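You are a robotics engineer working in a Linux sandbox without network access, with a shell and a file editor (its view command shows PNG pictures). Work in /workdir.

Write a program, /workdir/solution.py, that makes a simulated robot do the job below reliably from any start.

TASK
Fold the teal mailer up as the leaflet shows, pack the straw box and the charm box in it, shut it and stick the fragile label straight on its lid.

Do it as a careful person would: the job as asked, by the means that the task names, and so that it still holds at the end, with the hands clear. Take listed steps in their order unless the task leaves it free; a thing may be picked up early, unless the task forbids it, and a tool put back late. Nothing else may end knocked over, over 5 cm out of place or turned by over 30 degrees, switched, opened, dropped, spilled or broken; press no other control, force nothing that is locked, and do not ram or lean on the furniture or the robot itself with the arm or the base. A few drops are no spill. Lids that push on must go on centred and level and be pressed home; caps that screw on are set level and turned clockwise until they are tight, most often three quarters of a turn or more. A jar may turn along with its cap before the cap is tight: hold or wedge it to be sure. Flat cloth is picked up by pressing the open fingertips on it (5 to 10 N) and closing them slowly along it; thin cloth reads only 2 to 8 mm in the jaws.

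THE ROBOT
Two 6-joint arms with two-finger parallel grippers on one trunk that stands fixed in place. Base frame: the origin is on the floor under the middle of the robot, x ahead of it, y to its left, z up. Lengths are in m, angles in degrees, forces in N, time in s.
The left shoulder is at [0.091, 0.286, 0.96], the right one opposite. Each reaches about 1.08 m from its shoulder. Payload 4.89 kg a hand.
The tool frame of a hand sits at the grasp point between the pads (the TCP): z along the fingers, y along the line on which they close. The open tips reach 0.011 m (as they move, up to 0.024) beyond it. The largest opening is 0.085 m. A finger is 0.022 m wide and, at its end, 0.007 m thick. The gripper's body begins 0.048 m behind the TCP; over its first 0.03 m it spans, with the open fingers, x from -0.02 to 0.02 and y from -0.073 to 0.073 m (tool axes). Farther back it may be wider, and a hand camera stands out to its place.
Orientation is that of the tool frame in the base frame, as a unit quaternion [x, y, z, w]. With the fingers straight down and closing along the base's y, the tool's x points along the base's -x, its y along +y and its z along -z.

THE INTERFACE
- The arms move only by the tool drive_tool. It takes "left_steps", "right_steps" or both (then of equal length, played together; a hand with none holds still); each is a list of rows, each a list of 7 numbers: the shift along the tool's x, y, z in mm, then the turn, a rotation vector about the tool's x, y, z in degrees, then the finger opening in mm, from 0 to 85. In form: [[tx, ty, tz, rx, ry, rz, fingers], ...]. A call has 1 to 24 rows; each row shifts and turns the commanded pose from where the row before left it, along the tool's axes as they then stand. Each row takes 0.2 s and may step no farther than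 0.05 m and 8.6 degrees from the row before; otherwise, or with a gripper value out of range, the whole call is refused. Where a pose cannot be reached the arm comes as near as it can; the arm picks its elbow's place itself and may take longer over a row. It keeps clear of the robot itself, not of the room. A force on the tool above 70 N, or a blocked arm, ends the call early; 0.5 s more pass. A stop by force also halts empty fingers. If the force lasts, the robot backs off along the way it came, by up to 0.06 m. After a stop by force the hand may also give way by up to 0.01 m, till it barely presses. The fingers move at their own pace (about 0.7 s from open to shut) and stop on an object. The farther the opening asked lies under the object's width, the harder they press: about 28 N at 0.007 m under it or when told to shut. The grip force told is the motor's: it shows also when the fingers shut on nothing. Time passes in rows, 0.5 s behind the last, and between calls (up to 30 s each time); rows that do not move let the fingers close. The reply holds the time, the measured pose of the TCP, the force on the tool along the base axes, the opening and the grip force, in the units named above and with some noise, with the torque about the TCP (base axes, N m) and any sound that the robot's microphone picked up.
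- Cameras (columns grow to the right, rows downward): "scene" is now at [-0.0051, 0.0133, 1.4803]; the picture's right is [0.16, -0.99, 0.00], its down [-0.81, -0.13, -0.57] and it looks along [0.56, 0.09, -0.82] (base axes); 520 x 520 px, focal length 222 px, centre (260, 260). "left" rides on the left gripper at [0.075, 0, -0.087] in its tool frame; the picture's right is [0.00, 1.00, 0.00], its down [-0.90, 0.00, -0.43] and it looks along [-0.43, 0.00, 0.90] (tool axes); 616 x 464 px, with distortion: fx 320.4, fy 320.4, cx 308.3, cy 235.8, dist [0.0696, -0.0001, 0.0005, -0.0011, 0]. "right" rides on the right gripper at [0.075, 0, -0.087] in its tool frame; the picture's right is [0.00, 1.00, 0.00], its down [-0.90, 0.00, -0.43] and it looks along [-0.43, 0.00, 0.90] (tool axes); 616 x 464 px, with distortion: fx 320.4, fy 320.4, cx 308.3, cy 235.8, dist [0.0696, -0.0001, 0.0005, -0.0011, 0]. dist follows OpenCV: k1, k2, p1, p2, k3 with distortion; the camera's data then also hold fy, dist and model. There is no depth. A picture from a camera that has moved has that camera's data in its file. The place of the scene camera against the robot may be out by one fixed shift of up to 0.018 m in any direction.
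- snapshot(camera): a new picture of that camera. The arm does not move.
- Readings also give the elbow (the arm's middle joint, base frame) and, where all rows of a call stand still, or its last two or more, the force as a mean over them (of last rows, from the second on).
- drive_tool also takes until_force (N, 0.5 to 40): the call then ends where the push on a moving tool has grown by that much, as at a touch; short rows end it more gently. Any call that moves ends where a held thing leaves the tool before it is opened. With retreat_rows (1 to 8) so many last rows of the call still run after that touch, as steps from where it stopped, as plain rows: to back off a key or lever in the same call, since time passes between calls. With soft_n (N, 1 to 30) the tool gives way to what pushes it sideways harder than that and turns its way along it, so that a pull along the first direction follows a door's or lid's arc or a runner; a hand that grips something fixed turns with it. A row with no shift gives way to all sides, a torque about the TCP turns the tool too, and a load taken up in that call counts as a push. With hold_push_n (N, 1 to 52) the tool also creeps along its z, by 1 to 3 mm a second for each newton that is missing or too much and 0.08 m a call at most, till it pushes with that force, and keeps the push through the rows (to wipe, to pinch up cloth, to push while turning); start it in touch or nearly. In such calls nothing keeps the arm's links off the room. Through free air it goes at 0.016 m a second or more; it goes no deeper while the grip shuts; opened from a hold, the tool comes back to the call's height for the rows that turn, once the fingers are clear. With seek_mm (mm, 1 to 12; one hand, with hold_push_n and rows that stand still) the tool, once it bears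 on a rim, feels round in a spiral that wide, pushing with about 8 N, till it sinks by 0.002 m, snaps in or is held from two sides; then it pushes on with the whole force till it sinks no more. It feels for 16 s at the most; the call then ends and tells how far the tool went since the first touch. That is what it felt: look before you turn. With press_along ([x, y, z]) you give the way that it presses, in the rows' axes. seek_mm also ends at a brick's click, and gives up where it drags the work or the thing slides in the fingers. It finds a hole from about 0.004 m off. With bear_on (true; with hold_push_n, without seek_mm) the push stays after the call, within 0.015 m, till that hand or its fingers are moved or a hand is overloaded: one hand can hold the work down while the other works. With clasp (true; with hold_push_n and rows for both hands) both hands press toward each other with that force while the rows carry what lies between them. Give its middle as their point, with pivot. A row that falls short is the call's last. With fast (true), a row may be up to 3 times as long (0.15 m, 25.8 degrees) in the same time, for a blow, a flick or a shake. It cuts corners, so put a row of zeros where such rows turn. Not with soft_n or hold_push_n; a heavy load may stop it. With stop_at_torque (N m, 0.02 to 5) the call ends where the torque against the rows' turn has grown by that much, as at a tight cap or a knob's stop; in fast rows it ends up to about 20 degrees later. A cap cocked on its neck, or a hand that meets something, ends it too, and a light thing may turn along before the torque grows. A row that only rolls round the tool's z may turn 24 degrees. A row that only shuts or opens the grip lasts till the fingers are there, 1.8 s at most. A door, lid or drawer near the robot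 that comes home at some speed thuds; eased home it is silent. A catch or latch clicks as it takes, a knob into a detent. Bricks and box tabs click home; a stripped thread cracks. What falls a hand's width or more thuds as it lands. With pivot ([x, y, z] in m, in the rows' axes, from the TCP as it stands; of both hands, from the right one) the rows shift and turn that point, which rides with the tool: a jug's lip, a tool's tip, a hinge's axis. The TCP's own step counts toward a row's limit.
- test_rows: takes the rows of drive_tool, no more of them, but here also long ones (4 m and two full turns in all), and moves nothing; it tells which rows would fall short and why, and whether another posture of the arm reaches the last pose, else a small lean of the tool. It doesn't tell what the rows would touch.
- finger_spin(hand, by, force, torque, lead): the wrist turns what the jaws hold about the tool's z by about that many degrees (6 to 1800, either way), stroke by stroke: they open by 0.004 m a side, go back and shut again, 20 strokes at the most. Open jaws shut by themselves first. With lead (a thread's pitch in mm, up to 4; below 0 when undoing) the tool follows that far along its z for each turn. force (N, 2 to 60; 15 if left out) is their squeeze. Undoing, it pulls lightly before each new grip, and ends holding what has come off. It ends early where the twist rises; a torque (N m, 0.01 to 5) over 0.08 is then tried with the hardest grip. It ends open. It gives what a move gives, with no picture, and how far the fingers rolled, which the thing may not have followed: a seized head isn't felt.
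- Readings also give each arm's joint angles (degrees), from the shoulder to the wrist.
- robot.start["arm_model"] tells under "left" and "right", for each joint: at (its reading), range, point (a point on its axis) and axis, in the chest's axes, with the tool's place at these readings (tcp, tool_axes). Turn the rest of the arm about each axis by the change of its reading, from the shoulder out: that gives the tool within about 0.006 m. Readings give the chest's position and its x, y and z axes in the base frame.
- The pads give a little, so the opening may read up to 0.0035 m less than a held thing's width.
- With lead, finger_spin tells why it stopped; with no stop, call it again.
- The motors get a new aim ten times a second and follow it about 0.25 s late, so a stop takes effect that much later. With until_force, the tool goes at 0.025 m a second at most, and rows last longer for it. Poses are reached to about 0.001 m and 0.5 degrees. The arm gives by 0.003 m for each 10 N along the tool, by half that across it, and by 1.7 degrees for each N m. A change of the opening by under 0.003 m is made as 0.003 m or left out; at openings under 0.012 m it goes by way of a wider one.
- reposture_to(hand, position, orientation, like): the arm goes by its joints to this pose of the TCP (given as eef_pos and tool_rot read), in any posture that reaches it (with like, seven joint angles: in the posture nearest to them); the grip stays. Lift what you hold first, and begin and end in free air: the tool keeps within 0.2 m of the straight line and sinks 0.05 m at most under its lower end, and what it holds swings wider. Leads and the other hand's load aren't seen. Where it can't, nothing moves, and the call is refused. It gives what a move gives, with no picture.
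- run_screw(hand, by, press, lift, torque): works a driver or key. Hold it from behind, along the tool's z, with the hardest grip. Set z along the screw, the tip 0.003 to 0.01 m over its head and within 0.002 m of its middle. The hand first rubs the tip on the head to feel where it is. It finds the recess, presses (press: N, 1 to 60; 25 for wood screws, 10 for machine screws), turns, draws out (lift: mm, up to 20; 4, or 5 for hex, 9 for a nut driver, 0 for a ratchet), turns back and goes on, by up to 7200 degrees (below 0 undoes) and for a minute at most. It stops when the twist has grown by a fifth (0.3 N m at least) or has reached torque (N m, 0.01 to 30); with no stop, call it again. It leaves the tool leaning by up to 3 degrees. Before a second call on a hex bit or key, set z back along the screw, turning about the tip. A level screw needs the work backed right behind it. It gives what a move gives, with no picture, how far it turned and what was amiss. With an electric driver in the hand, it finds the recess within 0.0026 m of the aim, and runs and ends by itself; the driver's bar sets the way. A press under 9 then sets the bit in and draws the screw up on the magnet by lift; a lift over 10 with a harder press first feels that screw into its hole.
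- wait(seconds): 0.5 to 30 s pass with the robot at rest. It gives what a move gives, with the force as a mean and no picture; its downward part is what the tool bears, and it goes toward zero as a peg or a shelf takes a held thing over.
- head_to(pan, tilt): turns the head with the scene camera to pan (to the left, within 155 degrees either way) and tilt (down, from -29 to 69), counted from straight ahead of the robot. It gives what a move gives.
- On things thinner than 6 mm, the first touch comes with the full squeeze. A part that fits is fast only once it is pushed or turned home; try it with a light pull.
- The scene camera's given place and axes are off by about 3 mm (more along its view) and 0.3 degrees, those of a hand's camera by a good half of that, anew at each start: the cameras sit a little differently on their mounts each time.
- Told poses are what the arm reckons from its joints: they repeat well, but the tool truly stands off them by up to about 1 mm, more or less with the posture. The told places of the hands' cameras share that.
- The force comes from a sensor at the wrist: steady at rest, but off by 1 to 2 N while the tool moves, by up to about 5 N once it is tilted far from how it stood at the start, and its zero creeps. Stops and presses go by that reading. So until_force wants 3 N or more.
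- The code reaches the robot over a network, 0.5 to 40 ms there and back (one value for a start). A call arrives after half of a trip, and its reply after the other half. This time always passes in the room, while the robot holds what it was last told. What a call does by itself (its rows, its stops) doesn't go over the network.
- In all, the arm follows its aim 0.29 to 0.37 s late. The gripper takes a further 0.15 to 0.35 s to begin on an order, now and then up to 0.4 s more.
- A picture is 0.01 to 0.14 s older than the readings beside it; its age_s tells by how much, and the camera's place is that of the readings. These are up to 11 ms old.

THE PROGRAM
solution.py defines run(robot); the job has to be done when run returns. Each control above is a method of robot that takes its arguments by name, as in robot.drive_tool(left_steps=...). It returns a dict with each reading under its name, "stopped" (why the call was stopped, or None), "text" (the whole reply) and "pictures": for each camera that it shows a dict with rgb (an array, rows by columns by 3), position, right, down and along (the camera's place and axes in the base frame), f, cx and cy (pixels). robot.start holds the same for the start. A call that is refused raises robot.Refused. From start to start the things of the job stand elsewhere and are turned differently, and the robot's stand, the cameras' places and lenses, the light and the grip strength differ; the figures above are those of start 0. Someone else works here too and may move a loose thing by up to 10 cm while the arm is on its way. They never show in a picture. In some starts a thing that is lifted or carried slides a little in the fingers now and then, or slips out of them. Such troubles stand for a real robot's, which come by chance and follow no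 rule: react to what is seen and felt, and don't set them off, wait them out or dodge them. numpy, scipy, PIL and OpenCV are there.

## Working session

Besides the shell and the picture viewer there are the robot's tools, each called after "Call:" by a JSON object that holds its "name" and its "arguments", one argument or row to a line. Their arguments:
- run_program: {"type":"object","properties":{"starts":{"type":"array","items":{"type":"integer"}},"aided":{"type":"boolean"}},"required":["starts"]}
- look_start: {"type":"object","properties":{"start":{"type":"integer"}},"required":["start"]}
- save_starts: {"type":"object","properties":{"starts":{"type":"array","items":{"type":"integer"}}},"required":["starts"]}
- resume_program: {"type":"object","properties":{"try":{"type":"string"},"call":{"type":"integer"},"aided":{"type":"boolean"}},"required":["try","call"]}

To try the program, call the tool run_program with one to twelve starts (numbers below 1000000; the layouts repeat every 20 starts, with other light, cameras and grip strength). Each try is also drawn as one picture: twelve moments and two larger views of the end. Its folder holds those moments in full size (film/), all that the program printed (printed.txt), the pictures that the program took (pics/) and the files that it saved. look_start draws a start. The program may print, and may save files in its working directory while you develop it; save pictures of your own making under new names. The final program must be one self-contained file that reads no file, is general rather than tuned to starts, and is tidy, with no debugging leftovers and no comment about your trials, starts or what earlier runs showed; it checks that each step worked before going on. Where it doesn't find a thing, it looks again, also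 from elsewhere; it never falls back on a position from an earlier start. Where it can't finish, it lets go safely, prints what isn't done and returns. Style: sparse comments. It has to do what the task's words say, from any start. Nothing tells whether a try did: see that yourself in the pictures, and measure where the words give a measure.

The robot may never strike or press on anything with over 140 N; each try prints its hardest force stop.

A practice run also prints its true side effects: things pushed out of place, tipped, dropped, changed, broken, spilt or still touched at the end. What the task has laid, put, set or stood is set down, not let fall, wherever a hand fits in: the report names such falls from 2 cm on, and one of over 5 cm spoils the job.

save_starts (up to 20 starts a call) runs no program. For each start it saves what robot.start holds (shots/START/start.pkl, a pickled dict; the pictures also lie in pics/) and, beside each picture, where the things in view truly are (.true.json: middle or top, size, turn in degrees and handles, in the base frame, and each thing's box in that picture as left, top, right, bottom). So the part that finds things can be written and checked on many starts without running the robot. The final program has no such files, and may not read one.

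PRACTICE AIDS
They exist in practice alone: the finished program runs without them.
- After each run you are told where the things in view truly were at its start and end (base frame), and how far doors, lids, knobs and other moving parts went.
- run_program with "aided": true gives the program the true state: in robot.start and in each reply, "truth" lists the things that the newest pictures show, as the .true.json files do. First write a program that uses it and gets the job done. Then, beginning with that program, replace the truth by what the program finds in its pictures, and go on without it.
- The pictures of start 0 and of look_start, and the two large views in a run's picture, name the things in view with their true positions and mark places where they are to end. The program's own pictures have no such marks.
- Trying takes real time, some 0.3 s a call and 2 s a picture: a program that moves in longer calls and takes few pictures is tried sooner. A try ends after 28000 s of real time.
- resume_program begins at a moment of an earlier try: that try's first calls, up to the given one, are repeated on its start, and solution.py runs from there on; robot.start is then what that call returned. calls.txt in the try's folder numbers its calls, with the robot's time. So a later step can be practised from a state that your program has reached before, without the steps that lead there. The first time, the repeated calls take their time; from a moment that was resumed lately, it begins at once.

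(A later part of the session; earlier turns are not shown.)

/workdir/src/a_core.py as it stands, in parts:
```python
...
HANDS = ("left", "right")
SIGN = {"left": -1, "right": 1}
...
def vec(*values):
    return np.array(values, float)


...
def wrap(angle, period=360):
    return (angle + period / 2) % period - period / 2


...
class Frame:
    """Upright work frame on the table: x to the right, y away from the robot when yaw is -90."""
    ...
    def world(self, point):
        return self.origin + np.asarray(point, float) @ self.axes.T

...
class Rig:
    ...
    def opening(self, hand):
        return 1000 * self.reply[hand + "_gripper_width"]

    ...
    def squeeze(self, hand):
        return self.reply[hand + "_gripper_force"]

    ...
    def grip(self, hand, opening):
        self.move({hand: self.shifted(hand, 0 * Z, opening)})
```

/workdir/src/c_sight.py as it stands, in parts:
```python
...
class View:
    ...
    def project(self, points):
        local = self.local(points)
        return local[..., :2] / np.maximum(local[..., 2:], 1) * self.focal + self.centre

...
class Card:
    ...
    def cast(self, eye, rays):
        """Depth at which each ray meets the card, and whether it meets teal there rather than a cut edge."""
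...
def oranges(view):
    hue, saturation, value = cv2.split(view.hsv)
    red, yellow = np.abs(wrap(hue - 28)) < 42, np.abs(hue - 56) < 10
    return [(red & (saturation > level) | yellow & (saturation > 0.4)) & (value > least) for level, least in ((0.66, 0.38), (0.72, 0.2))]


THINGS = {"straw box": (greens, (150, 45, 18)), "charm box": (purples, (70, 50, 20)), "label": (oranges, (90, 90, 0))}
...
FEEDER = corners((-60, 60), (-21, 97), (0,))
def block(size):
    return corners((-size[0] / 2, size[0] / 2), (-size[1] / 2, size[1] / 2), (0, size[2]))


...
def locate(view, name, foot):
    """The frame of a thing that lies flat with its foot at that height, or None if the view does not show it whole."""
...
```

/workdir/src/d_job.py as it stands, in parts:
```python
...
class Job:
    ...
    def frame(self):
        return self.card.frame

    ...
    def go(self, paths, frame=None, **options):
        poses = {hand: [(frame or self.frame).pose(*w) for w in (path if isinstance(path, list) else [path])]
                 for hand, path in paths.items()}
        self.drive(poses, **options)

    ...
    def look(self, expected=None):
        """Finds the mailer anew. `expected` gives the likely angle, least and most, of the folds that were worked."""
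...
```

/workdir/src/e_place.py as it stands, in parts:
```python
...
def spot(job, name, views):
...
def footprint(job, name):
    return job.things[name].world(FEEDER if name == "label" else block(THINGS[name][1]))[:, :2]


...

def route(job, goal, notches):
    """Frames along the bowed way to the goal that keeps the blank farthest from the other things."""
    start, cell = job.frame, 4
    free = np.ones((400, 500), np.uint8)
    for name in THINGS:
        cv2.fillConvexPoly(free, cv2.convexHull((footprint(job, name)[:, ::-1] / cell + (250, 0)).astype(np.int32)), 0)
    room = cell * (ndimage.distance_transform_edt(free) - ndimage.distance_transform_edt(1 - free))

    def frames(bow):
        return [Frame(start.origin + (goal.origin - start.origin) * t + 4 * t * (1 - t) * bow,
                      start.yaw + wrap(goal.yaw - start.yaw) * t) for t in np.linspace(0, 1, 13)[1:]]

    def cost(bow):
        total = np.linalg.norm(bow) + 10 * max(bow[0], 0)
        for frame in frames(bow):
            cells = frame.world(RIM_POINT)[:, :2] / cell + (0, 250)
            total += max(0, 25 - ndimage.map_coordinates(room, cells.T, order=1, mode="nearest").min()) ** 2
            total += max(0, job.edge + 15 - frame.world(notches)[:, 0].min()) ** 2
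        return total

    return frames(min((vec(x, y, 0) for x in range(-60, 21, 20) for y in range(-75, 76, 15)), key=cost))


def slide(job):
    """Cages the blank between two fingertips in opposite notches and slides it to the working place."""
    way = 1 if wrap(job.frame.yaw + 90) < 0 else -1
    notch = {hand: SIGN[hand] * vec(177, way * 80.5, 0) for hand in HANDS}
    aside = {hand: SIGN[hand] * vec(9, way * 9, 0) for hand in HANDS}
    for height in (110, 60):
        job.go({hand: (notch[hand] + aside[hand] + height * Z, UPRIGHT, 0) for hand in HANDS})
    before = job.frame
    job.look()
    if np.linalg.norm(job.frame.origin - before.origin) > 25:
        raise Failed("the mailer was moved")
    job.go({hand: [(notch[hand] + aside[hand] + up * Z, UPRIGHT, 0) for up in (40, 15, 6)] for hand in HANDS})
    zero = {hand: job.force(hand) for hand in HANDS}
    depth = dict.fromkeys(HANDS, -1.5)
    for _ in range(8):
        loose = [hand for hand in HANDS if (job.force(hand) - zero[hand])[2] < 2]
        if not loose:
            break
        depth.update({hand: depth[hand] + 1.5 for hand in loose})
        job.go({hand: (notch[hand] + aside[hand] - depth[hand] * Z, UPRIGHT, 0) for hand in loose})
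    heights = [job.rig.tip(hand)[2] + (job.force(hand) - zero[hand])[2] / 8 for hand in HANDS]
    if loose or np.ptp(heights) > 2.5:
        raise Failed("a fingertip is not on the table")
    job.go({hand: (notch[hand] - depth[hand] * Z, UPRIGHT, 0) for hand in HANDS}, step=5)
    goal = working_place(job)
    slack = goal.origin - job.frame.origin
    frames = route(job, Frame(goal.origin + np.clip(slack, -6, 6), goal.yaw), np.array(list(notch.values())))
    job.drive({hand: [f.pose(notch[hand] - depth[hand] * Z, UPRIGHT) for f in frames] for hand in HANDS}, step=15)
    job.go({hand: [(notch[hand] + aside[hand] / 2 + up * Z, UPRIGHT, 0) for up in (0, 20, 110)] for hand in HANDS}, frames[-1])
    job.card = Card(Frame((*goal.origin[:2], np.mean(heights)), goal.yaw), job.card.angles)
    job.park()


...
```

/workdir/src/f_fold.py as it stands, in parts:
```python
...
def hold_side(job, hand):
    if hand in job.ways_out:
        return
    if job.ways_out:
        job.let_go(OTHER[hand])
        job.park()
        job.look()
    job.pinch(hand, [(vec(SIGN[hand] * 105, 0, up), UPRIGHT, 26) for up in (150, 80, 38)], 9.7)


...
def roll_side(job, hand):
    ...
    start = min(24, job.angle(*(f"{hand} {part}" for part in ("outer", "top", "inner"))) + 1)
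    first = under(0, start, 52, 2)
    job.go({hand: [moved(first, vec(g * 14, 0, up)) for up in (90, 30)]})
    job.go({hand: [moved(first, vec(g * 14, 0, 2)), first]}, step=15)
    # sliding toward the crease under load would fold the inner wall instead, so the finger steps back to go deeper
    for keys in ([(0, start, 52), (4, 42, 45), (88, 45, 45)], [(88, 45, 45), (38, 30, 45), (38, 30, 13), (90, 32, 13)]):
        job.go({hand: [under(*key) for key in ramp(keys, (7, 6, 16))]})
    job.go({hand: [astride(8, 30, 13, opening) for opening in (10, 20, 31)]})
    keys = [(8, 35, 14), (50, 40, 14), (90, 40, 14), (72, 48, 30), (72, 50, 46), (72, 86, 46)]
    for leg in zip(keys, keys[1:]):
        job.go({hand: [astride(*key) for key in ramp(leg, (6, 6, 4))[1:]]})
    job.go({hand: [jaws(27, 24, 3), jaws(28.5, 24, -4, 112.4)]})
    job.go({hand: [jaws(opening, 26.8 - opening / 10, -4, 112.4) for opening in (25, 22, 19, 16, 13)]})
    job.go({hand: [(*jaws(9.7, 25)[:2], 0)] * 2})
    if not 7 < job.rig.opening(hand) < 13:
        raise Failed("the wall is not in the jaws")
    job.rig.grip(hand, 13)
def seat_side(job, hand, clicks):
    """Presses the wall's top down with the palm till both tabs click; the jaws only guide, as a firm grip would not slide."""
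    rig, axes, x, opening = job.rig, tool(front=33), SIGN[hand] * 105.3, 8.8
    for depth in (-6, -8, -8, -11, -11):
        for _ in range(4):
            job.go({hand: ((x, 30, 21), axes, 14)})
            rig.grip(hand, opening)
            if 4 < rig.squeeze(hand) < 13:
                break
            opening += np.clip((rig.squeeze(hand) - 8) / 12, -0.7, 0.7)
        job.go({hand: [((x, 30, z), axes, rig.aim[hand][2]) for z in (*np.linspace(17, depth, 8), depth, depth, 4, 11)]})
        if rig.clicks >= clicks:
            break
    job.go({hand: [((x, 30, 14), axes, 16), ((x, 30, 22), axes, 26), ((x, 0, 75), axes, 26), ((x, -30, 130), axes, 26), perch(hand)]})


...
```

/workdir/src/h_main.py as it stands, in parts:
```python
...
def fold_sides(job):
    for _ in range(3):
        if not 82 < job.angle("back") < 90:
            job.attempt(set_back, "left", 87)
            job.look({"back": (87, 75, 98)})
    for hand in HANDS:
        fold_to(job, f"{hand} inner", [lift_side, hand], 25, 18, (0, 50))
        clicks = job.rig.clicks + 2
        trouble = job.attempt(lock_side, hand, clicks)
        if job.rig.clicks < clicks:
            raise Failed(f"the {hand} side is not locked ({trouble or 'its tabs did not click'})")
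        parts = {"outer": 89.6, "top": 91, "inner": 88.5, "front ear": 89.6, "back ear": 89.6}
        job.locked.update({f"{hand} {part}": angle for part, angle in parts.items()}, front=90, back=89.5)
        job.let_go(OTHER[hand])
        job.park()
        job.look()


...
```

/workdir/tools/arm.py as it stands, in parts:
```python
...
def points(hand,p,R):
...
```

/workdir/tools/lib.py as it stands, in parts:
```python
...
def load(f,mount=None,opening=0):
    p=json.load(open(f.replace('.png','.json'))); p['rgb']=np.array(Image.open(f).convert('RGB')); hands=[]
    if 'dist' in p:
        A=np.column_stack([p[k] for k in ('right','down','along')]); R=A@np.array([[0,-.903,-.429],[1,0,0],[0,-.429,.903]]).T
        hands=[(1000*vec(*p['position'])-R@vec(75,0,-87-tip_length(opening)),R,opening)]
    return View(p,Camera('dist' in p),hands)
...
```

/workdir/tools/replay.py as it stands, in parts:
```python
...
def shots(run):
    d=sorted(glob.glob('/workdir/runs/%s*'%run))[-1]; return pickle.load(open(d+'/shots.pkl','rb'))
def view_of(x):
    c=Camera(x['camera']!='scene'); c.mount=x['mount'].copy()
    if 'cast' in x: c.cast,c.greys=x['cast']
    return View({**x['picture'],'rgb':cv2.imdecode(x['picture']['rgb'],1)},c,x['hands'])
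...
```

```bash
cd /workdir && for d in 077_start48 077_start42 077_start45 077_start49 074_start27 074_start33 071_start31 077_start41; do echo $d; grep -E "roll_side" runs/$d/log.txt | sed -n '6,7p' | sed -E 's/\[ */[/g; s/  */ /g; s/ (rbe|rfe)=[0-9]+//g; s/ r\[[^|]*\|/ |/' | cut -c1-150; done
```

```text
077_start48
#178 roll_side:1098 | l[-99 -6 65][-1 4 5] w28.8/2 | [2 0 1] 0 t0 B=81 F=91 lbe=96 lfe=97 li=54 lo=91 lt=24
#179 roll_side:1098 | l[-99 -6 58][0 1 6] w21.6/2 | [2 0 1] 0 t0 B=82 F=91 lbe=94 lfe=96 li=63 lo=89 lt=58
077_start42
#149 roll_side:1098 | l[-99 -5 65][-1 -3 6] w29.1/3 | [3 0 1] -1 t0 B=82 F=91 lbe=97 lfe=97 li=51 lo=91 lt=26
#150 roll_side:1098 | l[-99 -5 59][2 -4 8] w21.8/3 | [3 0 1] -1 t0 B=82 F=91 lbe=96 lfe=95 li=56 lo=88 lt=60
077_start45
#147 roll_side:1098 | l[-100 -6 63][-3 -2 5] w29.0/1 | [1 0 1] -0 t0 B=85 F=91 lbe=96 lfe=103 li=49 lo=91 lt=34
#149 roll_side:1098 | l[-100 -5 55][1 -4 5] w21.7/2 | [1 0 1] -0 t0 B=85 F=91 lbe=93 lfe=97 li=43 lo=88 lt=81
077_start49
#183 roll_side:1098 | l[-99 -5 64][-1 2 7] w29.2/2 | [3 -1 1] -1 t0 B=82 F=91 lbe=96 lfe=99 li=50 lo=91 lt=29
#184 roll_side:1098 | l[-99 -5 59][1 0 12] w22.4/3 | [2 -1 1] -1 t0 B=82 F=91 lbe=96 lfe=96 li=54 lo=89 lt=62
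074_start27
#148 roll_side:1084 | l[-99 -5 65][-5 0 6] w31 | [0 1 1] -0 t0 B=85 F=91 lbe=97 lfe=103 li=49 lo=91 lt=29
#149 roll_side:1084 | l[-98 -5 58][-2 1 7] w22 | [0 1 1] -0 t0 B=85 F=91 lbe=97 lfe=96 li=61 lo=90 lt=59
074_start33
#182 roll_side:1084 | l[-98 -2 64][-3 -1 6] w29 | [1 0 1] 0 t0 B=84 F=91 lbe=100 lfe=99 li=48 lo=91 lt=35
#183 roll_side:1084 | l[-97 -3 58][1 -2 9] w23 | [1 0 1] 0 t0 B=84 F=91 lbe=100 lfe=94 li=50 lo=90 lt=65
071_start31
#147 roll_side:1084 | l[-100 -6 64][-1 -3 5] w29 | [1 1 1] -0 t0 B=85 F=91 lbe=96 lfe=103 li=44 lo=91 lt=34
#148 roll_side:1084 | l[-98 -6 56][2 -3 4] w22 | [1 1 1] -0 t0 B=85 F=91 lbe=96 lfe=95 li=41 lo=90 lt=79
077_start41
#173 roll_side:1098 | l[-100 -5 64][-2 -1 8] w29.3/3 | [2 2 2] -1 t0 B=84 F=91 lbe=94 lfe=98 li=53 lo=91 lt=25
#174 roll_side:1098 | l[-100 -5 56][-1 0 6] w22.8/2 | [1 2 2] -1 t0 B=84 F=91 lbe=94 lfe=95 li=52 lo=89 lt=71
```

```bash
cd /workdir && for d in runs/077_* runs/074_*; do echo $d; grep -E "LOOK|set_back" $d/log.txt | awk '/lbe=9|lbe=10|lbe=8/ && !/ lo=/' | sed -E 's/\[ */[/g; s/  */ /g' | sed -E 's/^(#[0-9]+) (LOOK )?([a-z_]+).* (B=[0-9]+(\([0-9]+\))?) (F=[0-9]+(\([0-9]+\))?).*/\1 \2\3 \4/' | tr '\n' ';'; echo; done
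```

```text
runs/077_start41
#147 LOOK fold_to B=82;#157 LOOK fold_sides B=87;#167 LOOK fold_to B=86;
runs/077_start42
#132 LOOK fold_to B=83;#143 LOOK fold_to B=84;
runs/077_start44
#155 LOOK fold_to B=85;
runs/077_start45
#131 LOOK fold_to B=86;#141 LOOK fold_to B=86;
runs/077_start48
#162 LOOK fold_to B=82;#172 LOOK fold_to B=82;
runs/077_start49
#166 LOOK fold_to B=83;#177 LOOK fold_to B=83;
runs/074_start23
#129 LOOK fold_to B=85;#139 LOOK fold_to B=85;
runs/074_start27
#132 LOOK fold_to B=86;#142 LOOK fold_to B=86;
runs/074_start33
#149 LOOK fold_to B=85;#158 LOOK fold_to B=85;#167 LOOK fold_to B=85;#176 LOOK fold_to B=84;
runs/074_start38
#129 LOOK fold_to B=84;#139 LOOK fold_to B=84;
```

```bash
cd /workdir && for d in runs/077_*; do echo -n "$d: "; grep -E "seat_side:111[37]|click|seat_side:1120" $d/log.txt | sed -E 's/\[ */[/g; s/  */ /g' | python3 -c "
import sys,re
seen=set()
for l in sys.stdin:
    if 'click' in l: print('CLICK'*l.count('click'),end=' '); continue
    m=re.match(r'#(\d+) seat_side:(\d+) \| l\[(.*?)\]\[(.*?)\] w(\S+) r\[(.*?)\]\[(.*?)\] w(\S+)',l)
    if m[1] in seen: continue
    seen.add(m[1])
    left=float(m[6].split()[0])<60
    w=m[5] if left else m[8]
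    print({'1113':w,'1117':'PRESS','1120':'|'}[m[2]],end=' ')
print()"; done; grep -E "LOOK|label|rub|lay|peel" runs/077_start48/log.txt | tail -22 | sed -E 's/\[ */[/g; s/  */ /g' | cut -c1-110
```

```text
runs/077_start41: 10.3/3 10.3/5 CLICKCLICK PRESS | CLICKCLICK 9.5/2 9.5/18 9.9/2 9.5/17 PRESS | 
runs/077_start42: 9.3/2 9.3/2 9.3/23 9.3/2 CLICKCLICK PRESS | 9.6/3 CLICKCLICK 9.6/3 9.6/21 9.6/1 PRESS | 
runs/077_start44: 10.4/4 PRESS 9.7/2 9.7/3 9.7/18 9.7/2 CLICKCLICK PRESS | CLICKCLICK 9.7/1 9.7/17 9.9/2 9.7/5 PRESS | 
runs/077_start45: 10.5/3 10.5/4 CLICKCLICK PRESS | 9.5/1 9.5/17 9.5/1 CLICKCLICK 9.5/16 PRESS | 
runs/077_start48: 9.9/4 9.2/16 9.9/2 9.7/4 PRESS 9.2/4 9.2/22 9.2/1 9.2/22 CLICKCLICK PRESS | 10.3/5 PRESS 10.3/7 CLICKCLICK PRESS | 
runs/077_start49: 9.2/16 10.4/4 9.6/3 9.2/2 CLICKCLICK PRESS | 9.6/19 9.6/2 10.0/2 CLICKCLICK 9.6/4 PRESS | 
#294 LOOK pack_boxes:1437 moved [1.4 -2.2] -0.3 err [0 0 1] 0 t0 sup ['274/279', '55/73', '58/60'] 0.9s | B=90
#306 LOOK fold_to:1376 moved [-0.5 -1.3] -0.7 err [-1 -1 1] 0 t0 sup ['283/287', '60/82', '63/67'] 2.1s | B=90
#318 LOOK fold_to:1376 moved [-1.1 -0.4] 0.0 err [1 0 1] 0 t0 sup ['276/279', '63/84', '61/75'] 1.8s | B=90 F=
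#327 LOOK fold_to:1376 moved [0.8 0.7] -0.0 err [0 0 1] 0 t0 sup ['281/285', '93/102', '90/98'] 1.3s | B=90 F=
#339 LOOK shut_lid:1451 moved [-0.4 0.1] -0.4 err [0 0 1] 1 t0 sup ['264/270', '44/59', '47/59'] 0.8s | B=90 F
#341 SPOT label (array([379.5, 112.6, 75. ]), 24.7) true (array([379.4, 110. , 74.8]), 25.5, 0)
#342 peel:1336 | l[-204 -56 200][-2 1 0] w0.0/28 r[448 103 100][0 -2 1] w46.5/0 | B=91 F=90 li=102 lo=90 lt=77
#343 peel:1337 | l[-204 -56 200][-1 1 -1] w0.0/28 r[420 91 83][0 -2 0] w46.5/0 | B=91 F=90 li=102 lo=90 lt=77 
#344 peel:1338 | l[-204 -56 200][-1 1 0] w0.0/28 r[420 91 83][-2 -2 1] w0.5/30 | B=91 F=90 li=102 lo=90 lt=77 
#345 peel:1339 | l[-203 -56 200][-1 1 -1] w0.0/28 r[420 91 108][-1 -2 0] w0.5/30 | B=91 F=90 li=102 lo=90 lt=7
#346 peel:1340 | l[-203 -56 200][-1 1 -1] w0.0/29 r[424 82 163][-1 -2 1] w0.5/30 | B=91 F=90 li=102 lo=90 lt=7
#347 lay:1351 | l[-69 11 200][-2 1 0] w0.0/28 r[33 -35 142][0 -1 0] w0.5/30 | B=91 F=90 li=102 lo=90 lt=77 lw=
#349 lay:1353 | l[-69 11 200][-2 1 0] w0.0/28 r[48 -35 74][0 -2 1] w0.5/30 | B=91 F=90 li=102 lo=90 lt=77 lw=9
#351 lay:1354 | l[9 1 70][-1 0 9] w0.0/28 r[48 -35 74][0 0 1] w0.5/30 | B=91 F=90 li=102 lo=90 lt=77 lw=98 L=9
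#352 lay:1355 | l[9 1 70][-1 0 8] w0.0/28 r[206 -55 200][0 1 0] w0.0/30 | B=91 F=90 li=102 lo=90 lt=77 lw=98 L
#353 lay:1356 | l[9 1 97][-1 1 -1] w0.0/28 r[206 -54 200][0 1 0] w0.0/31 | B=91 F=90 li=102 lo=90 lt=77 lw=98 
#354 rub_down:1366 | l[21 1 71][-1 0 0] w0.0/28 r[206 -54 200][0 1 0] w0.0/30 | B=91 F=90 li=102 lo=90 lt=77 l
#355 rub_down:1368 | l[21 1 66][-3 -1 6] w0.0/28 r[206 -54 200][0 1 0] w0.0/31 | B=91 F=90 li=102 lo=90 lt=77 
#358 rub_down:1371 | l[-9 -30 80][-2 0 0] w0.0/28 r[206 -54 200][0 1 0] w0.0/31 | B=91 F=90 li=102 lo=90 lt=77
#359 rub_down:1372 | l[51 1 191][-1 -1 0] w0.0/28 r[206 -54 200][0 1 0] w0.0/31 | B=91 F=90 li=102 lo=90 lt=77
#364 LOOK label_lid:1463 moved [0.6 -0.1] 0.3 err sup ['268/270', '46/60', '43/56'] 0.9s | B=90 F=90 lbe=90 lf
#364 TROUBLE Failed('the label is not seen straight on the lid') ['label_lid']
```

```bash
cd /workdir && cat tools/see.py | head -40; ls runs/077_start48/pics | tail -8; sed -n 1,16p runs/077_start44/log.txt | sed -E 's/\[ */[/g; s/  */ /g' | cut -c1-150
```

```text
exec(open('/workdir/tools/replay.py').read())
S=shots(sys.argv[1]); j,V=relook(look_of(S,int(sys.argv[2])))
if V is None: V={c:j.view(c) for c in j.L}
ims=[]
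for c,v in V.items():
    if c=='scene':
        p=v.project(j.frame.world((0,40,40))).astype(int); x,y=np.clip(p-(103,77),0,310); ims.append(draw(v,j.card,3)[3*y:3*y+464,3*x:3*x+616])
    else: ims.append(draw(v,j.card))
sheet(ims,3)
397_left.json
397_left.png
399_scene.json
399_scene.png
400_left.json
400_left.png
401_right.json
401_right.png
#1 survey:738 | l[-259 30 240][1 1 0] w0.0/24 r[220 30 240][0 -1 0] w0.0/25 | [-23 -16 1] 27 t0 
#5 slide:808 | l[-185 89 110][1 0 0] w0.0/25 r[186 -90 110][0 -1 0] w0.0/25 | [-1 1 0] -0 t0 
#6 slide:808 | l[-185 89 60][1 0 1] w0.0/24 r[186 -90 60][0 -1 1] w0.0/25 | [-1 1 0] -0 t0 
#9 LOOK slide:810 moved [0.3 0.6] 0.0 err [-1 1 0] -0 t0 sup ['188/190', '58/59', '34/34'] 1.0s | 
#10 slide:813 | l[-186 90 10][-1 -1 9] w0.0/24 r[186 -90 6][0 0 0] w0.0/24 | [-1 1 0] -0 t0 
#11 slide:821 | l[-186 91 10][-2 -5 24] w0.0/24 r[186 -90 1][0 -1 0] w0.0/25 | [-1 1 0] -0 t0 
#12 slide:821 | l[-186 91 10][-2 -4 23] w0.0/24 r[186 -90 -1][1 -1 1] w0.0/25 | [-1 1 0] -0 t0 
#13 slide:821 | l[-186 91 10][-1 -4 23] w0.0/24 r[186 -90 -1][1 -1 4] w0.0/25 | [-1 1 0] -0 t0 
#13 TROUBLE Failed('a fingertip is not on the table') ['slide']
#14 withdraw:704 | l[-186 90 50][0 1 -1] w0.0/24 r[186 -90 -1][0 -2 5] w0.0/25 | [-1 1 0] -0 t0 
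#15 withdraw:705 | l[-187 91 201][1 0 -1] w0.0/24 r[186 -90 -1][0 -2 5] w0.0/25 | [-1 1 0] -0 t0 
#16 withdraw:704 | l[-187 91 200][1 0 -1] w0.0/24 r[186 -90 48][0 0 -1] w0.0/25 | [-1 1 0] -0 t0 
#17 withdraw:705 | l[-187 91 200][1 0 -1] w0.0/24 r[186 -90 200][0 0 0] w0.0/25 | [-1 1 0] -0 t0 
#18 withdraw:707 | l[-206 -55 191][1 1 0] w0.0/24 r[186 -90 200][0 0 -1] w0.0/25 | [-1 1 0] -0 t0 
#19 withdraw:707 | l[-206 -55 190][1 0 0] w0.0/24 r[205 -55 198][-1 -1 1] w0.0/25 | [-1 1 0] -0 t0 
#20 wait | l[-206 -55 190][1 1 1] w0.0/24 r[205 -55 198][-1 -2 1] w0.0/25 | [-1 1 0] -0 t0 
```

View /workdir/runs/077_start48/pics/397_left.png

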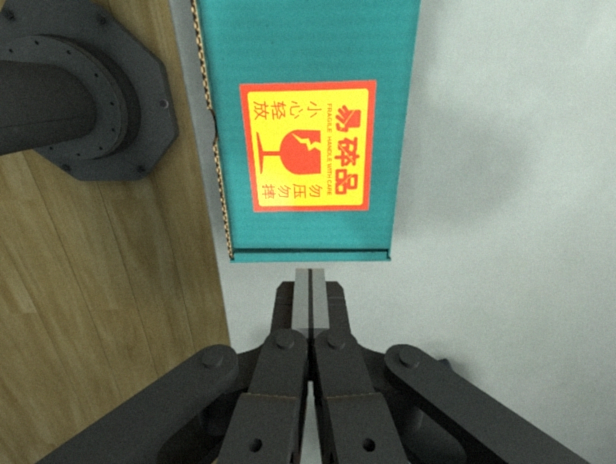

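```bash
cd /workdir && cat tools/replay.py; cat tools/loc.py | head -30
```

```text
exec(open('/workdir/tools/lib.py').read())
_TN = {'front wall': 'front', 'back wall': 'back', 'lid': 'lid', 'tuck flap': 'tuck'}
for _s in HANDS:
    _TN.update({_s + ' outer wall': _s + ' outer', _s + ' wall top': _s + ' top', _s + ' inner wall': _s + ' inner', _s + ' lid wing': _s + ' wing', _s + ' front ear': _s + ' front ear', _s + ' back ear': _s + ' back ear'})
def shots(run):
    d=sorted(glob.glob('/workdir/runs/%s*'%run))[-1]; return pickle.load(open(d+'/shots.pkl','rb'))
def view_of(x):
    c=Camera(x['camera']!='scene'); c.mount=x['mount'].copy()
    if 'cast' in x: c.cast,c.greys=x['cast']
    return View({**x['picture'],'rgb':cv2.imdecode(x['picture']['rgb'],1)},c,x['hands'])
def look_of(S,n):
    last=[x for x in S if x['n']==n][-1]; return [x for x in S if x.get('look',-1)==last.get('look',-2)] or [last]
def true_angles(x): return {v:x['truth']['teal mailer '+k]['now'] for k,v in _TN.items() if 'teal mailer '+k in x['truth']}
def card_of(x): return Card(Frame(*x['frame']),x['angles'])
exec(open('/workdir/src/d_job.py').read())
def short(n): return ''.join(w[0] for w in n.split()) if ' ' in n else n[0].upper()
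class Replay(Job):
    def __init__(s,L):
        s.L={x['camera']:x for x in L[:3]}; s.card=card_of(L[0]); s.cameras=s.L; s.locked=L[0].get('locked',{})
    def park(s,h): pass
    def view(s,c,picture=None): return view_of(s.L[c])
def relook(L,quiet=False):
    j=Replay(L); t=time.time()
    try: V=dict(zip(j.L,j.look(L[0].get('expected'))))
    except Failed as e: print(L[-1]['n'],'FAILED',e); return j,None
    T=true_angles(L[-1]); m=L[-1]['truth'].get('teal mailer'); sup=[j.card.support([v]) for v in V.values()]
    if not quiet: print(L[-1]['n'],m and j.frame.local(1000*vec(*m['centre'])).round(1),m and round(wrap(m['yaw']-j.frame.yaw),1),['%d/%d'%(x.sum(),len(x)) for x in sup],'%.1fs'%(time.time()-t),' '.join('%s=%.1f(%.1f)'%(short(k),j.angle(k),T.get(k,np.nan)) for k in NAMES[1:] if abs(j.angle(k)-T.get(k,0))>0.9))
    return j,V
def looks(S):
    for k in sorted({x['look'] for x in S if 'look' in x}): yield [x for x in S if x.get('look')==k]
exec(open('/workdir/tools/replay.py').read())
def test(v,T,tag,z=740):
    out=[]
    for name in THINGS:
        t=T.get(name if name!='label' else 'fragile label')
        if not t: continue
        c=1000*vec(*t['centre']); p=v.project(c)
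        if not (v.local(c)[2]>0 and 20<p[0]<v.rgb.shape[1]-20 and 20<p[1]<v.rgb.shape[0]-20 and v.clear[int(p[1]),int(p[0])]): continue
        f=locate(v,name,c[2]-THINGS[name][1][2]/2)
        out.append((name[0],None if f is None else (np.round(f.origin[:2]-c[:2]).astype(int).tolist(),round(wrap(f.yaw-t['yaw'],90)))))
    return out
if sys.argv[1]=='starts':
    for s in range(20): print(s,*[(c[0],test(load(f'/workdir/shots/{s}/pics/000_{c}.png',opening=85),truth(s),s)) for c in ('scene','left','right')])
else:
    for r in sys.argv[1:]:
        for x in shots(r):
            if 'look' not in x and x['camera']!='scene':
                o=test(view_of(x),x['truth'],0)
                if o: print(r,x['n'],x['camera'],o)
```

```bash
cd /workdir && cat > /tmp/t.py <<'P'
exec(open('/workdir/tools/replay.py').read())
import glob
for d in sorted(glob.glob('runs/07[1-7]_*')):
    try: S=pickle.load(open(d+'/shots.pkl','rb'))
    except: continue
    L=[x for x in S if 'look' not in x and x['camera']=='left']
    if not L or len(S)<40: continue
    x=L[-1]; v=view_of(x); t=x['truth'].get('fragile label')
    if not t: continue
    c=1000*vec(*t['centre']); f=locate(v,'label',c[2])
    hull=v.project(Frame(c,t['yaw']).world(block((84,84,0)))); m=np.zeros(v.clear.shape,np.uint8); cv2.fillConvexPoly(m,cv2.convexHull(hull.astype(np.int32)),1); m=m>0
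    h=v.hsv[m]; y=h[(h[:,0]>40)&(h[:,0]<90)]; r=h[(h[:,0]<30)|(h[:,0]>330)]
    print(d[5:],f and (f.origin-c).round(1),f and round(wrap(f.yaw-t['yaw'],90),1),'cast',v.camera.cast.round(2),'yellow',np.median(y,0).round(2),'red',np.median(r,0).round(2),[round(k[m].mean(),2) for k in oranges(v)])
P
python3 /tmp/t.py
```

```text
071_start20 [ 2.  -1.2  0. ] 0.0 cast [1.  1.  0.9] yellow [49.   1.   0.9] red [14.7  0.9  0.9] [np.float64(1.0), np.float64(1.0)]
071_start31 [0.1 0.2 0. ] -0.9 cast [1. 1. 1.] yellow [51.9  0.7  1. ] red [15.   0.7  1. ] [np.float64(0.89), np.float64(0.8)]
071_start38 None None cast [1. 1. 1.] yellow [nan nan nan] red [nan nan nan] [np.float64(nan), np.float64(nan)]
074_start23 [ 0.9 -0.3  0. ] -0.4 cast [1.  1.  0.9] yellow [49.1  0.9  0.9] red [14.5  0.8  0.9] [np.float64(1.0), np.float64(1.0)]
074_start27 [ 0.1 -0.3  0. ] -0.2 cast [1. 1. 1.] yellow [49.5  0.9  0.9] red [16.5  0.9  0.9] [np.float64(1.0), np.float64(1.0)]
074_start33 [1.2 0.  0. ] 0.1 cast [1. 1. 1.] yellow [48.6  0.9  0.9] red [15.6  0.8  0.9] [np.float64(1.0), np.float64(1.0)]
074_start38 [ 0.1 -1.5  0. ] 0.3 cast [1. 1. 1.] yellow [50.   0.9  0.7] red [13.1  0.8  0.7] [np.float64(1.0), np.float64(1.0)]
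077_start41 [-1.3  0.   0. ] -0.2 cast [1.  1.  0.9] yellow [50.3  1.   0.9] red [14.5  0.9  0.9] [np.float64(1.0), np.float64(0.99)]
077_start42 [-0.  0.  0.] -0.3 cast [0.9 1.  1. ] yellow [49.2  0.9  0.7] red [13.7  0.9  0.7] [np.float64(1.0), np.float64(0.99)]
077_start44 [ 1.2 -1.8  0. ] -0.3 cast [1.  1.  0.9] yellow [50.9  0.9  0.8] red [12.9  0.8  0.8] [np.float64(0.97), np.float64(0.95)]
077_start45 [ 0.8 -0.6  0. ] 0.2 cast [0.9 1.  1. ] yellow [48.9  0.9  1. ] red [14.   0.8  0.9] [np.float64(1.0), np.float64(1.0)]
077_start48 None None cast [1. 1. 1.] yellow [52.9  0.7  1. ] red [13.1  0.7  1. ] [np.float64(0.95), np.float64(0.85)]
077_start49 [ 0.5 -0.1  0. ] -0.3 cast [0.9 1.  1. ] yellow [49.5  0.9  1. ] red [13.9  0.8  1. ] [np.float64(1.0), np.float64(1.0)]
numpy/_core/fromnumeric.py:3860: RuntimeWarning: Mean of empty slice.
  return _methods._mean(a, axis=axis, dtype=dtype,
numpy/_core/_methods.py:136: RuntimeWarning: invalid value encountered in divide
  ret = um.true_divide(
/tmp/t.py:13: RuntimeWarning: Mean of empty slice.
  print(d[5:],f and (f.origin-c).round(1),f and round(wrap(f.yaw-t['yaw'],90),1),'cast',v.camera.cast.round(2),'yellow',np.median(y,0).round(2),'red',np.median(r,0).round(2),[round(k[m].mean(),2) for k in oranges(v)])
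numpy/_core/_methods.py:144: RuntimeWarning: invalid value encountered in scalar divide
  ret = ret.dtype.type(ret / rcount)
```

```bash
cd /workdir && python3 - <<'P'
def sub(f,a,b):
    s=open(f).read(); assert s.count(a)==1,(f,a,s.count(a)); open(f,'w').write(s.replace(a,b))
sub('src/c_sight.py','''    return [(red & (saturation > level) | yellow & (saturation > 0.4)) & (value > least) for level, least in ((0.66, 0.38), (0.72, 0.2))]''','''    return [(red & (saturation > level) | yellow & (saturation > 0.4)) & (value > least)
            for level, least in ((0.45, 0.8), (0.66, 0.38), (0.72, 0.2))]''')
P
python3 /tmp/t.py 2>/dev/null | cut -d' ' -f1-8 | cut -c1-50; python3 tools/loc.py starts | tr -d "'" | cut -c1-230; python3 tools/loc.py 077_start48 071_start31 077_start45 077_start49 | tr -d "'"
```

```text
071_start20 [ 2.  -1.2  0. ]
071_start31 [0.4 1.  0. ] -0.7 cast
071_start38 None None cast [1. 1. 1.] yellow
074_start23 [ 1.  -0.3  0. ]
074_start27 [-0.1 -0.3  0. ] -0.2 cast
074_start33 [1.2 0.  0. ] 0.1 cast
074_start38 [ 0.1 -1.5  0. ] 0.3
077_start41 [-1.3  0.   0. ]
077_start42 [-0.  0.  0.] -0.3 cast
077_start44 [ 1.2 -1.8  0. ] -0.3
077_start45 [ 0.5 -0.6  0. ] 0.3
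077_start48 [ 2. -1.  0.] 0.2 cast
077_start49 [ 0.6 -0.1  0. ] -0.3
0 (s, [(s, ([22, 20], -2)), (c, ([28, 22], 1)), (l, ([15, -4], 5))]) (l, [(s, ([1, 1], 0)), (c, ([1, 1], 0))]) (r, [(l, ([-1, 1], -1))])
1 (s, [(s, ([11, 17], 2)), (c, ([13, 15], 2)), (l, ([11, 1], -3))]) (l, [(s, ([1, 0], 0)), (c, ([2, 0], 0))]) (r, [(l, ([0, 0], -1))])
2 (s, [(s, ([19, 19], -4)), (c, ([19, 18], -5)), (l, ([15, 7], -6))]) (l, [(s, ([2, 3], 0)), (c, ([3, 3], -1))]) (r, [])
3 (s, [(s, ([13, 17], -1)), (c, ([14, 18], 0)), (l, None)]) (l, [(s, ([-4, 0], 0)), (c, ([-5, 0], 0))]) (r, [(l, None)])
4 (s, [(s, ([13, 3], 2)), (c, ([17, 2], 0)), (l, ([17, -19], -2))]) (l, [(s, ([1, -3], 1)), (c, ([2, -3], -1))]) (r, [(l, None)])
5 (s, [(s, ([18, 17], -1)), (c, ([25, 18], 1)), (l, ([26, -1], -12))]) (l, [(s, ([-3, -1], 0)), (c, ([-2, 0], -1))]) (r, [])
6 (s, [(s, ([20, 10], 0)), (c, ([22, 10], -5)), (l, ([16, -6], -4))]) (l, [(s, ([0, 0], 0)), (c, ([0, 1], -1))]) (r, [])
7 (s, [(s, ([16, 18], -2)), (c, ([21, 17], -2)), (l, ([18, -1], -11))]) (l, [(s, ([0, -2], 0)), (c, ([1, -3], 0))]) (r, [(l, ([1, 2], 0))])
8 (s, [(s, ([14, 18], -1)), (c, ([16, 17], 1)), (l, None)]) (l, [(s, ([0, 2], 0)), (c, ([1, 1], 0))]) (r, [(l, None)])
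9 (s, [(s, ([10, 13], -1)), (c, ([12, 12], -2)), (l, ([12, -7], -5))]) (l, [(s, ([-2, 1], 1)), (c, ([-1, 0], 0))]) (r, [(l, ([0, -1], -1))])
10 (s, [(s, ([9, 11], -2)), (c, ([9, 8], 1)), (l, ([9, 4], 1))]) (l, [(s, ([-1, 1], 0)), (c, ([-1, 1], 2))]) (r, [(l, ([-1, -1], 0))])
11 (s, [(s, ([22, 1], 1)), (c, ([23, 0], 0)), (l, ([14, -9], -4))]) (l, [(s, ([-1, 0], 0)), (c, ([-2, -1], 0))]) (r, [(l, ([-1, -1], 0))])
12 (s, [(s, ([8, 0], -2)), (c, ([10, 0], -1)), (l, ([13, -11], -4))]) (l, [(s, ([-2, -3], 0)), (c, ([-2, -2], 0))]) (r, [(l, ([-2, 0], -1))])
13 (s, [(s, ([13, -4], -2)), (c, ([16, -4], -6)), (l, ([10, -14], -9))]) (l, [(s, ([2, 0], 0)), (c, ([2, 0], 0))]) (r, [(l, ([3, -3], 0))])
14 (s, [(s, ([17, 13], -1)), (c, ([21, 13], -1)), (l, ([13, 4], -3))]) (l, [(s, ([-2, 3], 0)), (c, ([-2, 3], 1))]) (r, [(l, ([1, -3], -1))])
15 (s, [(s, ([7, 7], -1)), (c, ([11, 6], -1)), (l, ([5, -6], -4))]) (l, [(s, ([-3, -2], 0)), (c, ([-4, -2], -1))]) (r, [(l, ([-1, 0], 0))])
16 (s, [(s, ([27, 18], 0)), (c, ([33, 18], 0)), (l, ([25, -1], -4))]) (l, [(s, ([0, -1], 1)), (c, ([2, -2], 1))]) (r, [(c, None)])
17 (s, [(s, ([24, 6], -1)), (c, None), (l, ([15, -9], -8))]) (l, [(s, None), (c, ([-1, -2], 0))]) (r, [])
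18 (s, [(s, ([24, 16], 1)), (c, ([31, 17], -6)), (l, ([36, -9], 2))]) (l, [(s, ([0, 1], 0)), (c, ([0, 1], 0))]) (r, [(l, ([3, -1], 0))])
19 (s, [(s, ([11, 10], -2)), (c, ([14, 9], 3)), (l, ([10, -4], 0))]) (l, [(s, ([-1, 4], 0)), (c, ([-1, 4], 0))]) (r, [(l, ([2, 2], -1))])
077_start48 3 left [(s, ([3, -2], 0)), (c, ([2, -1], 0))]
077_start48 4 right [(l, ([2, 1], 0))]
077_start48 23 left [(s, None)]
077_start48 26 left [(c, None)]
077_start48 55 left [(s, None)]
077_start48 58 left [(c, None)]
077_start48 256 left [(s, ([2, 0], 0))]
077_start48 277 left [(c, ([1, 1], 0))]
077_start48 341 right [(l, ([3, 0], -1))]
077_start48 348 left [(s, None), (c, None), (l, None)]
077_start48 360 left [(s, None), (c, None), (l, ([2, -1], 0))]
071_start31 3 left [(s, ([-1, 1], 0)), (c, ([0, 2], 1))]
071_start31 4 right [(l, ([1, 0], 0))]
071_start31 25 left [(s, None)]
071_start31 28 left [(c, None)]
071_start31 209 left [(s, ([1, 1], 0)), (c, ([1, 1], 0))]
071_start31 238 left [(c, ([0, 2], 0))]
071_start31 300 right [(l, ([1, 0], 0))]
071_start31 307 left [(s, None), (c, None), (l, None)]
071_start31 319 left [(s, None), (c, None), (l, ([0, 1], -1))]
077_start45 3 left [(s, ([1, -4], -1)), (c, ([1, -3], 0))]
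077_start45 4 right [(l, ([0, -2], 0))]
077_start45 25 left [(s, None)]
077_start45 213 left [(s, ([0, 1], 0)), (c, None)]
077_start45 234 left [(c, ([-1, 1], 0))]
077_start45 297 right [(l, ([0, 0], 0))]
077_start45 304 left [(s, None), (c, None), (l, None)]
077_start45 316 left [(s, None), (c, None), (l, ([0, -1], 0))]
077_start49 3 left [(s, ([-3, 2], 1)), (c, ([-1, 3], -1))]
077_start49 4 right [(l, ([2, -2], -1))]
077_start49 26 left [(s, None)]
077_start49 58 left [(s, None)]
077_start49 61 left [(c, None)]
077_start49 254 left [(s, ([0, 1], 1))]
077_start49 276 left [(c, ([1, 1], 0))]
077_start49 339 right [(l, ([1, -1], 0))]
077_start49 346 left [(s, None), (c, None), (l, None)]
077_start49 358 left [(s, None), (c, None), (l, ([1, 0], 0))]
```

```bash
cd /workdir && cat > tools/sub.py <<'P'
def sub(f,a,b):
    f='/workdir/'+f; s=open(f).read(); assert s.count(a)==1,(f,a,s.count(a)); open(f,'w').write(s.replace(a,b))
P
python3 - <<'P' && ./b.sh && python3 tools/mock.py 4 2>&1 | tail -5
exec(open('tools/sub.py').read())
sub('src/f_fold.py','''    for depth in (-6, -8, -8, -11, -11):
        for _ in range(4):
            job.go({hand: ((x, 30, 21), axes, 14)})
            rig.grip(hand, opening)
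            if 4 < rig.squeeze(hand) < 13:
                break
            opening += np.clip((rig.squeeze(hand) - 8) / 12, -0.7, 0.7)
''','''    for depth in (-6, -8, -8, -11, -11, -11):
        for _ in range(3):
            job.go({hand: ((x, 30, 21), axes, 14)})
            rig.grip(hand, opening)
            if rig.squeeze(hand) > 20:
                opening += 0.3
            elif rig.squeeze(hand) < 8 and rig.opening(hand) > 10.1:
                opening -= 0.4
            else:
                break
''')
sub('src/f_fold.py','(90, 40, 14), (72','(96, 40, 14), (72')
sub('src/h_main.py','if not 82 < job','if not 85 < job')
sub('src/e_place.py','''    return job.things[name].world(FEEDER if name == "label" else block(THINGS[name][1]))[:, :2]
''','''    points = job.things[name].world(FEEDER if name == "label" else block(THINGS[name][1]))
    return cv2.convexHull(points[:, :2].astype(np.float32))[:, 0]


def room_at(job, point):
    return -max(cv2.pointPolygonTest(footprint(job, name), tuple(point[:2]), True) for name in THINGS)
''')
sub('src/e_place.py','''def route(job, goal, notches):
    """Frames along the bowed way to the goal that keeps the blank farthest from the other things."""
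    start, cell = job.frame, 4
    free = np.ones((400, 500), np.uint8)
    for name in THINGS:
        cv2.fillConvexPoly(free, cv2.convexHull((footprint(job, name)[:, ::-1] / cell + (250, 0)).astype(np.int32)), 0)
''','''def route(job, goal, notches):
    """Frames along the bowed way to the goal that keeps the blank farthest from the other things."""
    start, cell = job.frame, 4
    free = np.ones((400, 500), np.uint8)
    for name in THINGS:
        cv2.fillConvexPoly(free, (footprint(job, name)[:, ::-1] / cell + (250, 0)).astype(np.int32), 0)
''')
sub('src/e_place.py','''    way = 1 if wrap(job.frame.yaw + 90) < 0 else -1
    notch = {hand: SIGN[hand] * vec(177, way * 80.5, 0) for hand in HANDS}
    aside = {hand: SIGN[hand] * vec(9, way * 9, 0) for hand in HANDS}
''','''    turning = 1 if wrap(job.frame.yaw + 90) < 0 else -1
    way = max((turning, -turning), key=lambda w: min(18, *(room_at(job, job.frame.world((g * 177, g * w * 80.5, 0))) for g in (-1, 1))))
    notch = {hand: SIGN[hand] * vec(177, way * 80.5, 0) for hand in HANDS}
    aside = {hand: SIGN[hand] * vec(5, way * 5, 0) for hand in HANDS}
''')
sub('src/e_place.py','''    job.look()
    if np.linalg.norm(job.frame.origin - before.origin) > 25:''','''    views = job.look()
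    for name in THINGS:
        spot(job, name, views[::-1])
    if np.linalg.norm(job.frame.origin - before.origin) > 25:''')
sub('src/e_place.py','(notch[hand] + aside[hand] / 2 + up * Z','(notch[hand] + aside[hand] + up * Z')
P
```

```text
    if 'shut' in names: rig.tip=lambda h: job.frame.world((0,0,66))
    ^^^^^^^^^^^^^^^^^^^^^^^^
  File "f_fold.py", line 257, in seat_side
  File "<string>", line 96, in squeeze
KeyError: 'left_gripper_force'
```

```bash
cd /workdir && grep -n "gripper_width" tools/mock.py | cut -c1-200
```

```text
21:    for h in HANDS: R.start.update({h+'_eef_pos':[.5,-.2*SIGN[h],1],h+'_tool_rot':[0,1,0,0],h+'_gripper_width':0,h+'_ft_force':[0,0,0],'text':'','stopped':None})
```

```bash
cd /workdir && sed -i "s/h+'_gripper_width':0,/h+'_gripper_width':0,h+'_gripper_force':8,/" tools/mock.py && python3 tools/mock.py 4 2>&1 | tail -5 | cut -c1-200
```

```text
4 [575. -39.] 
```

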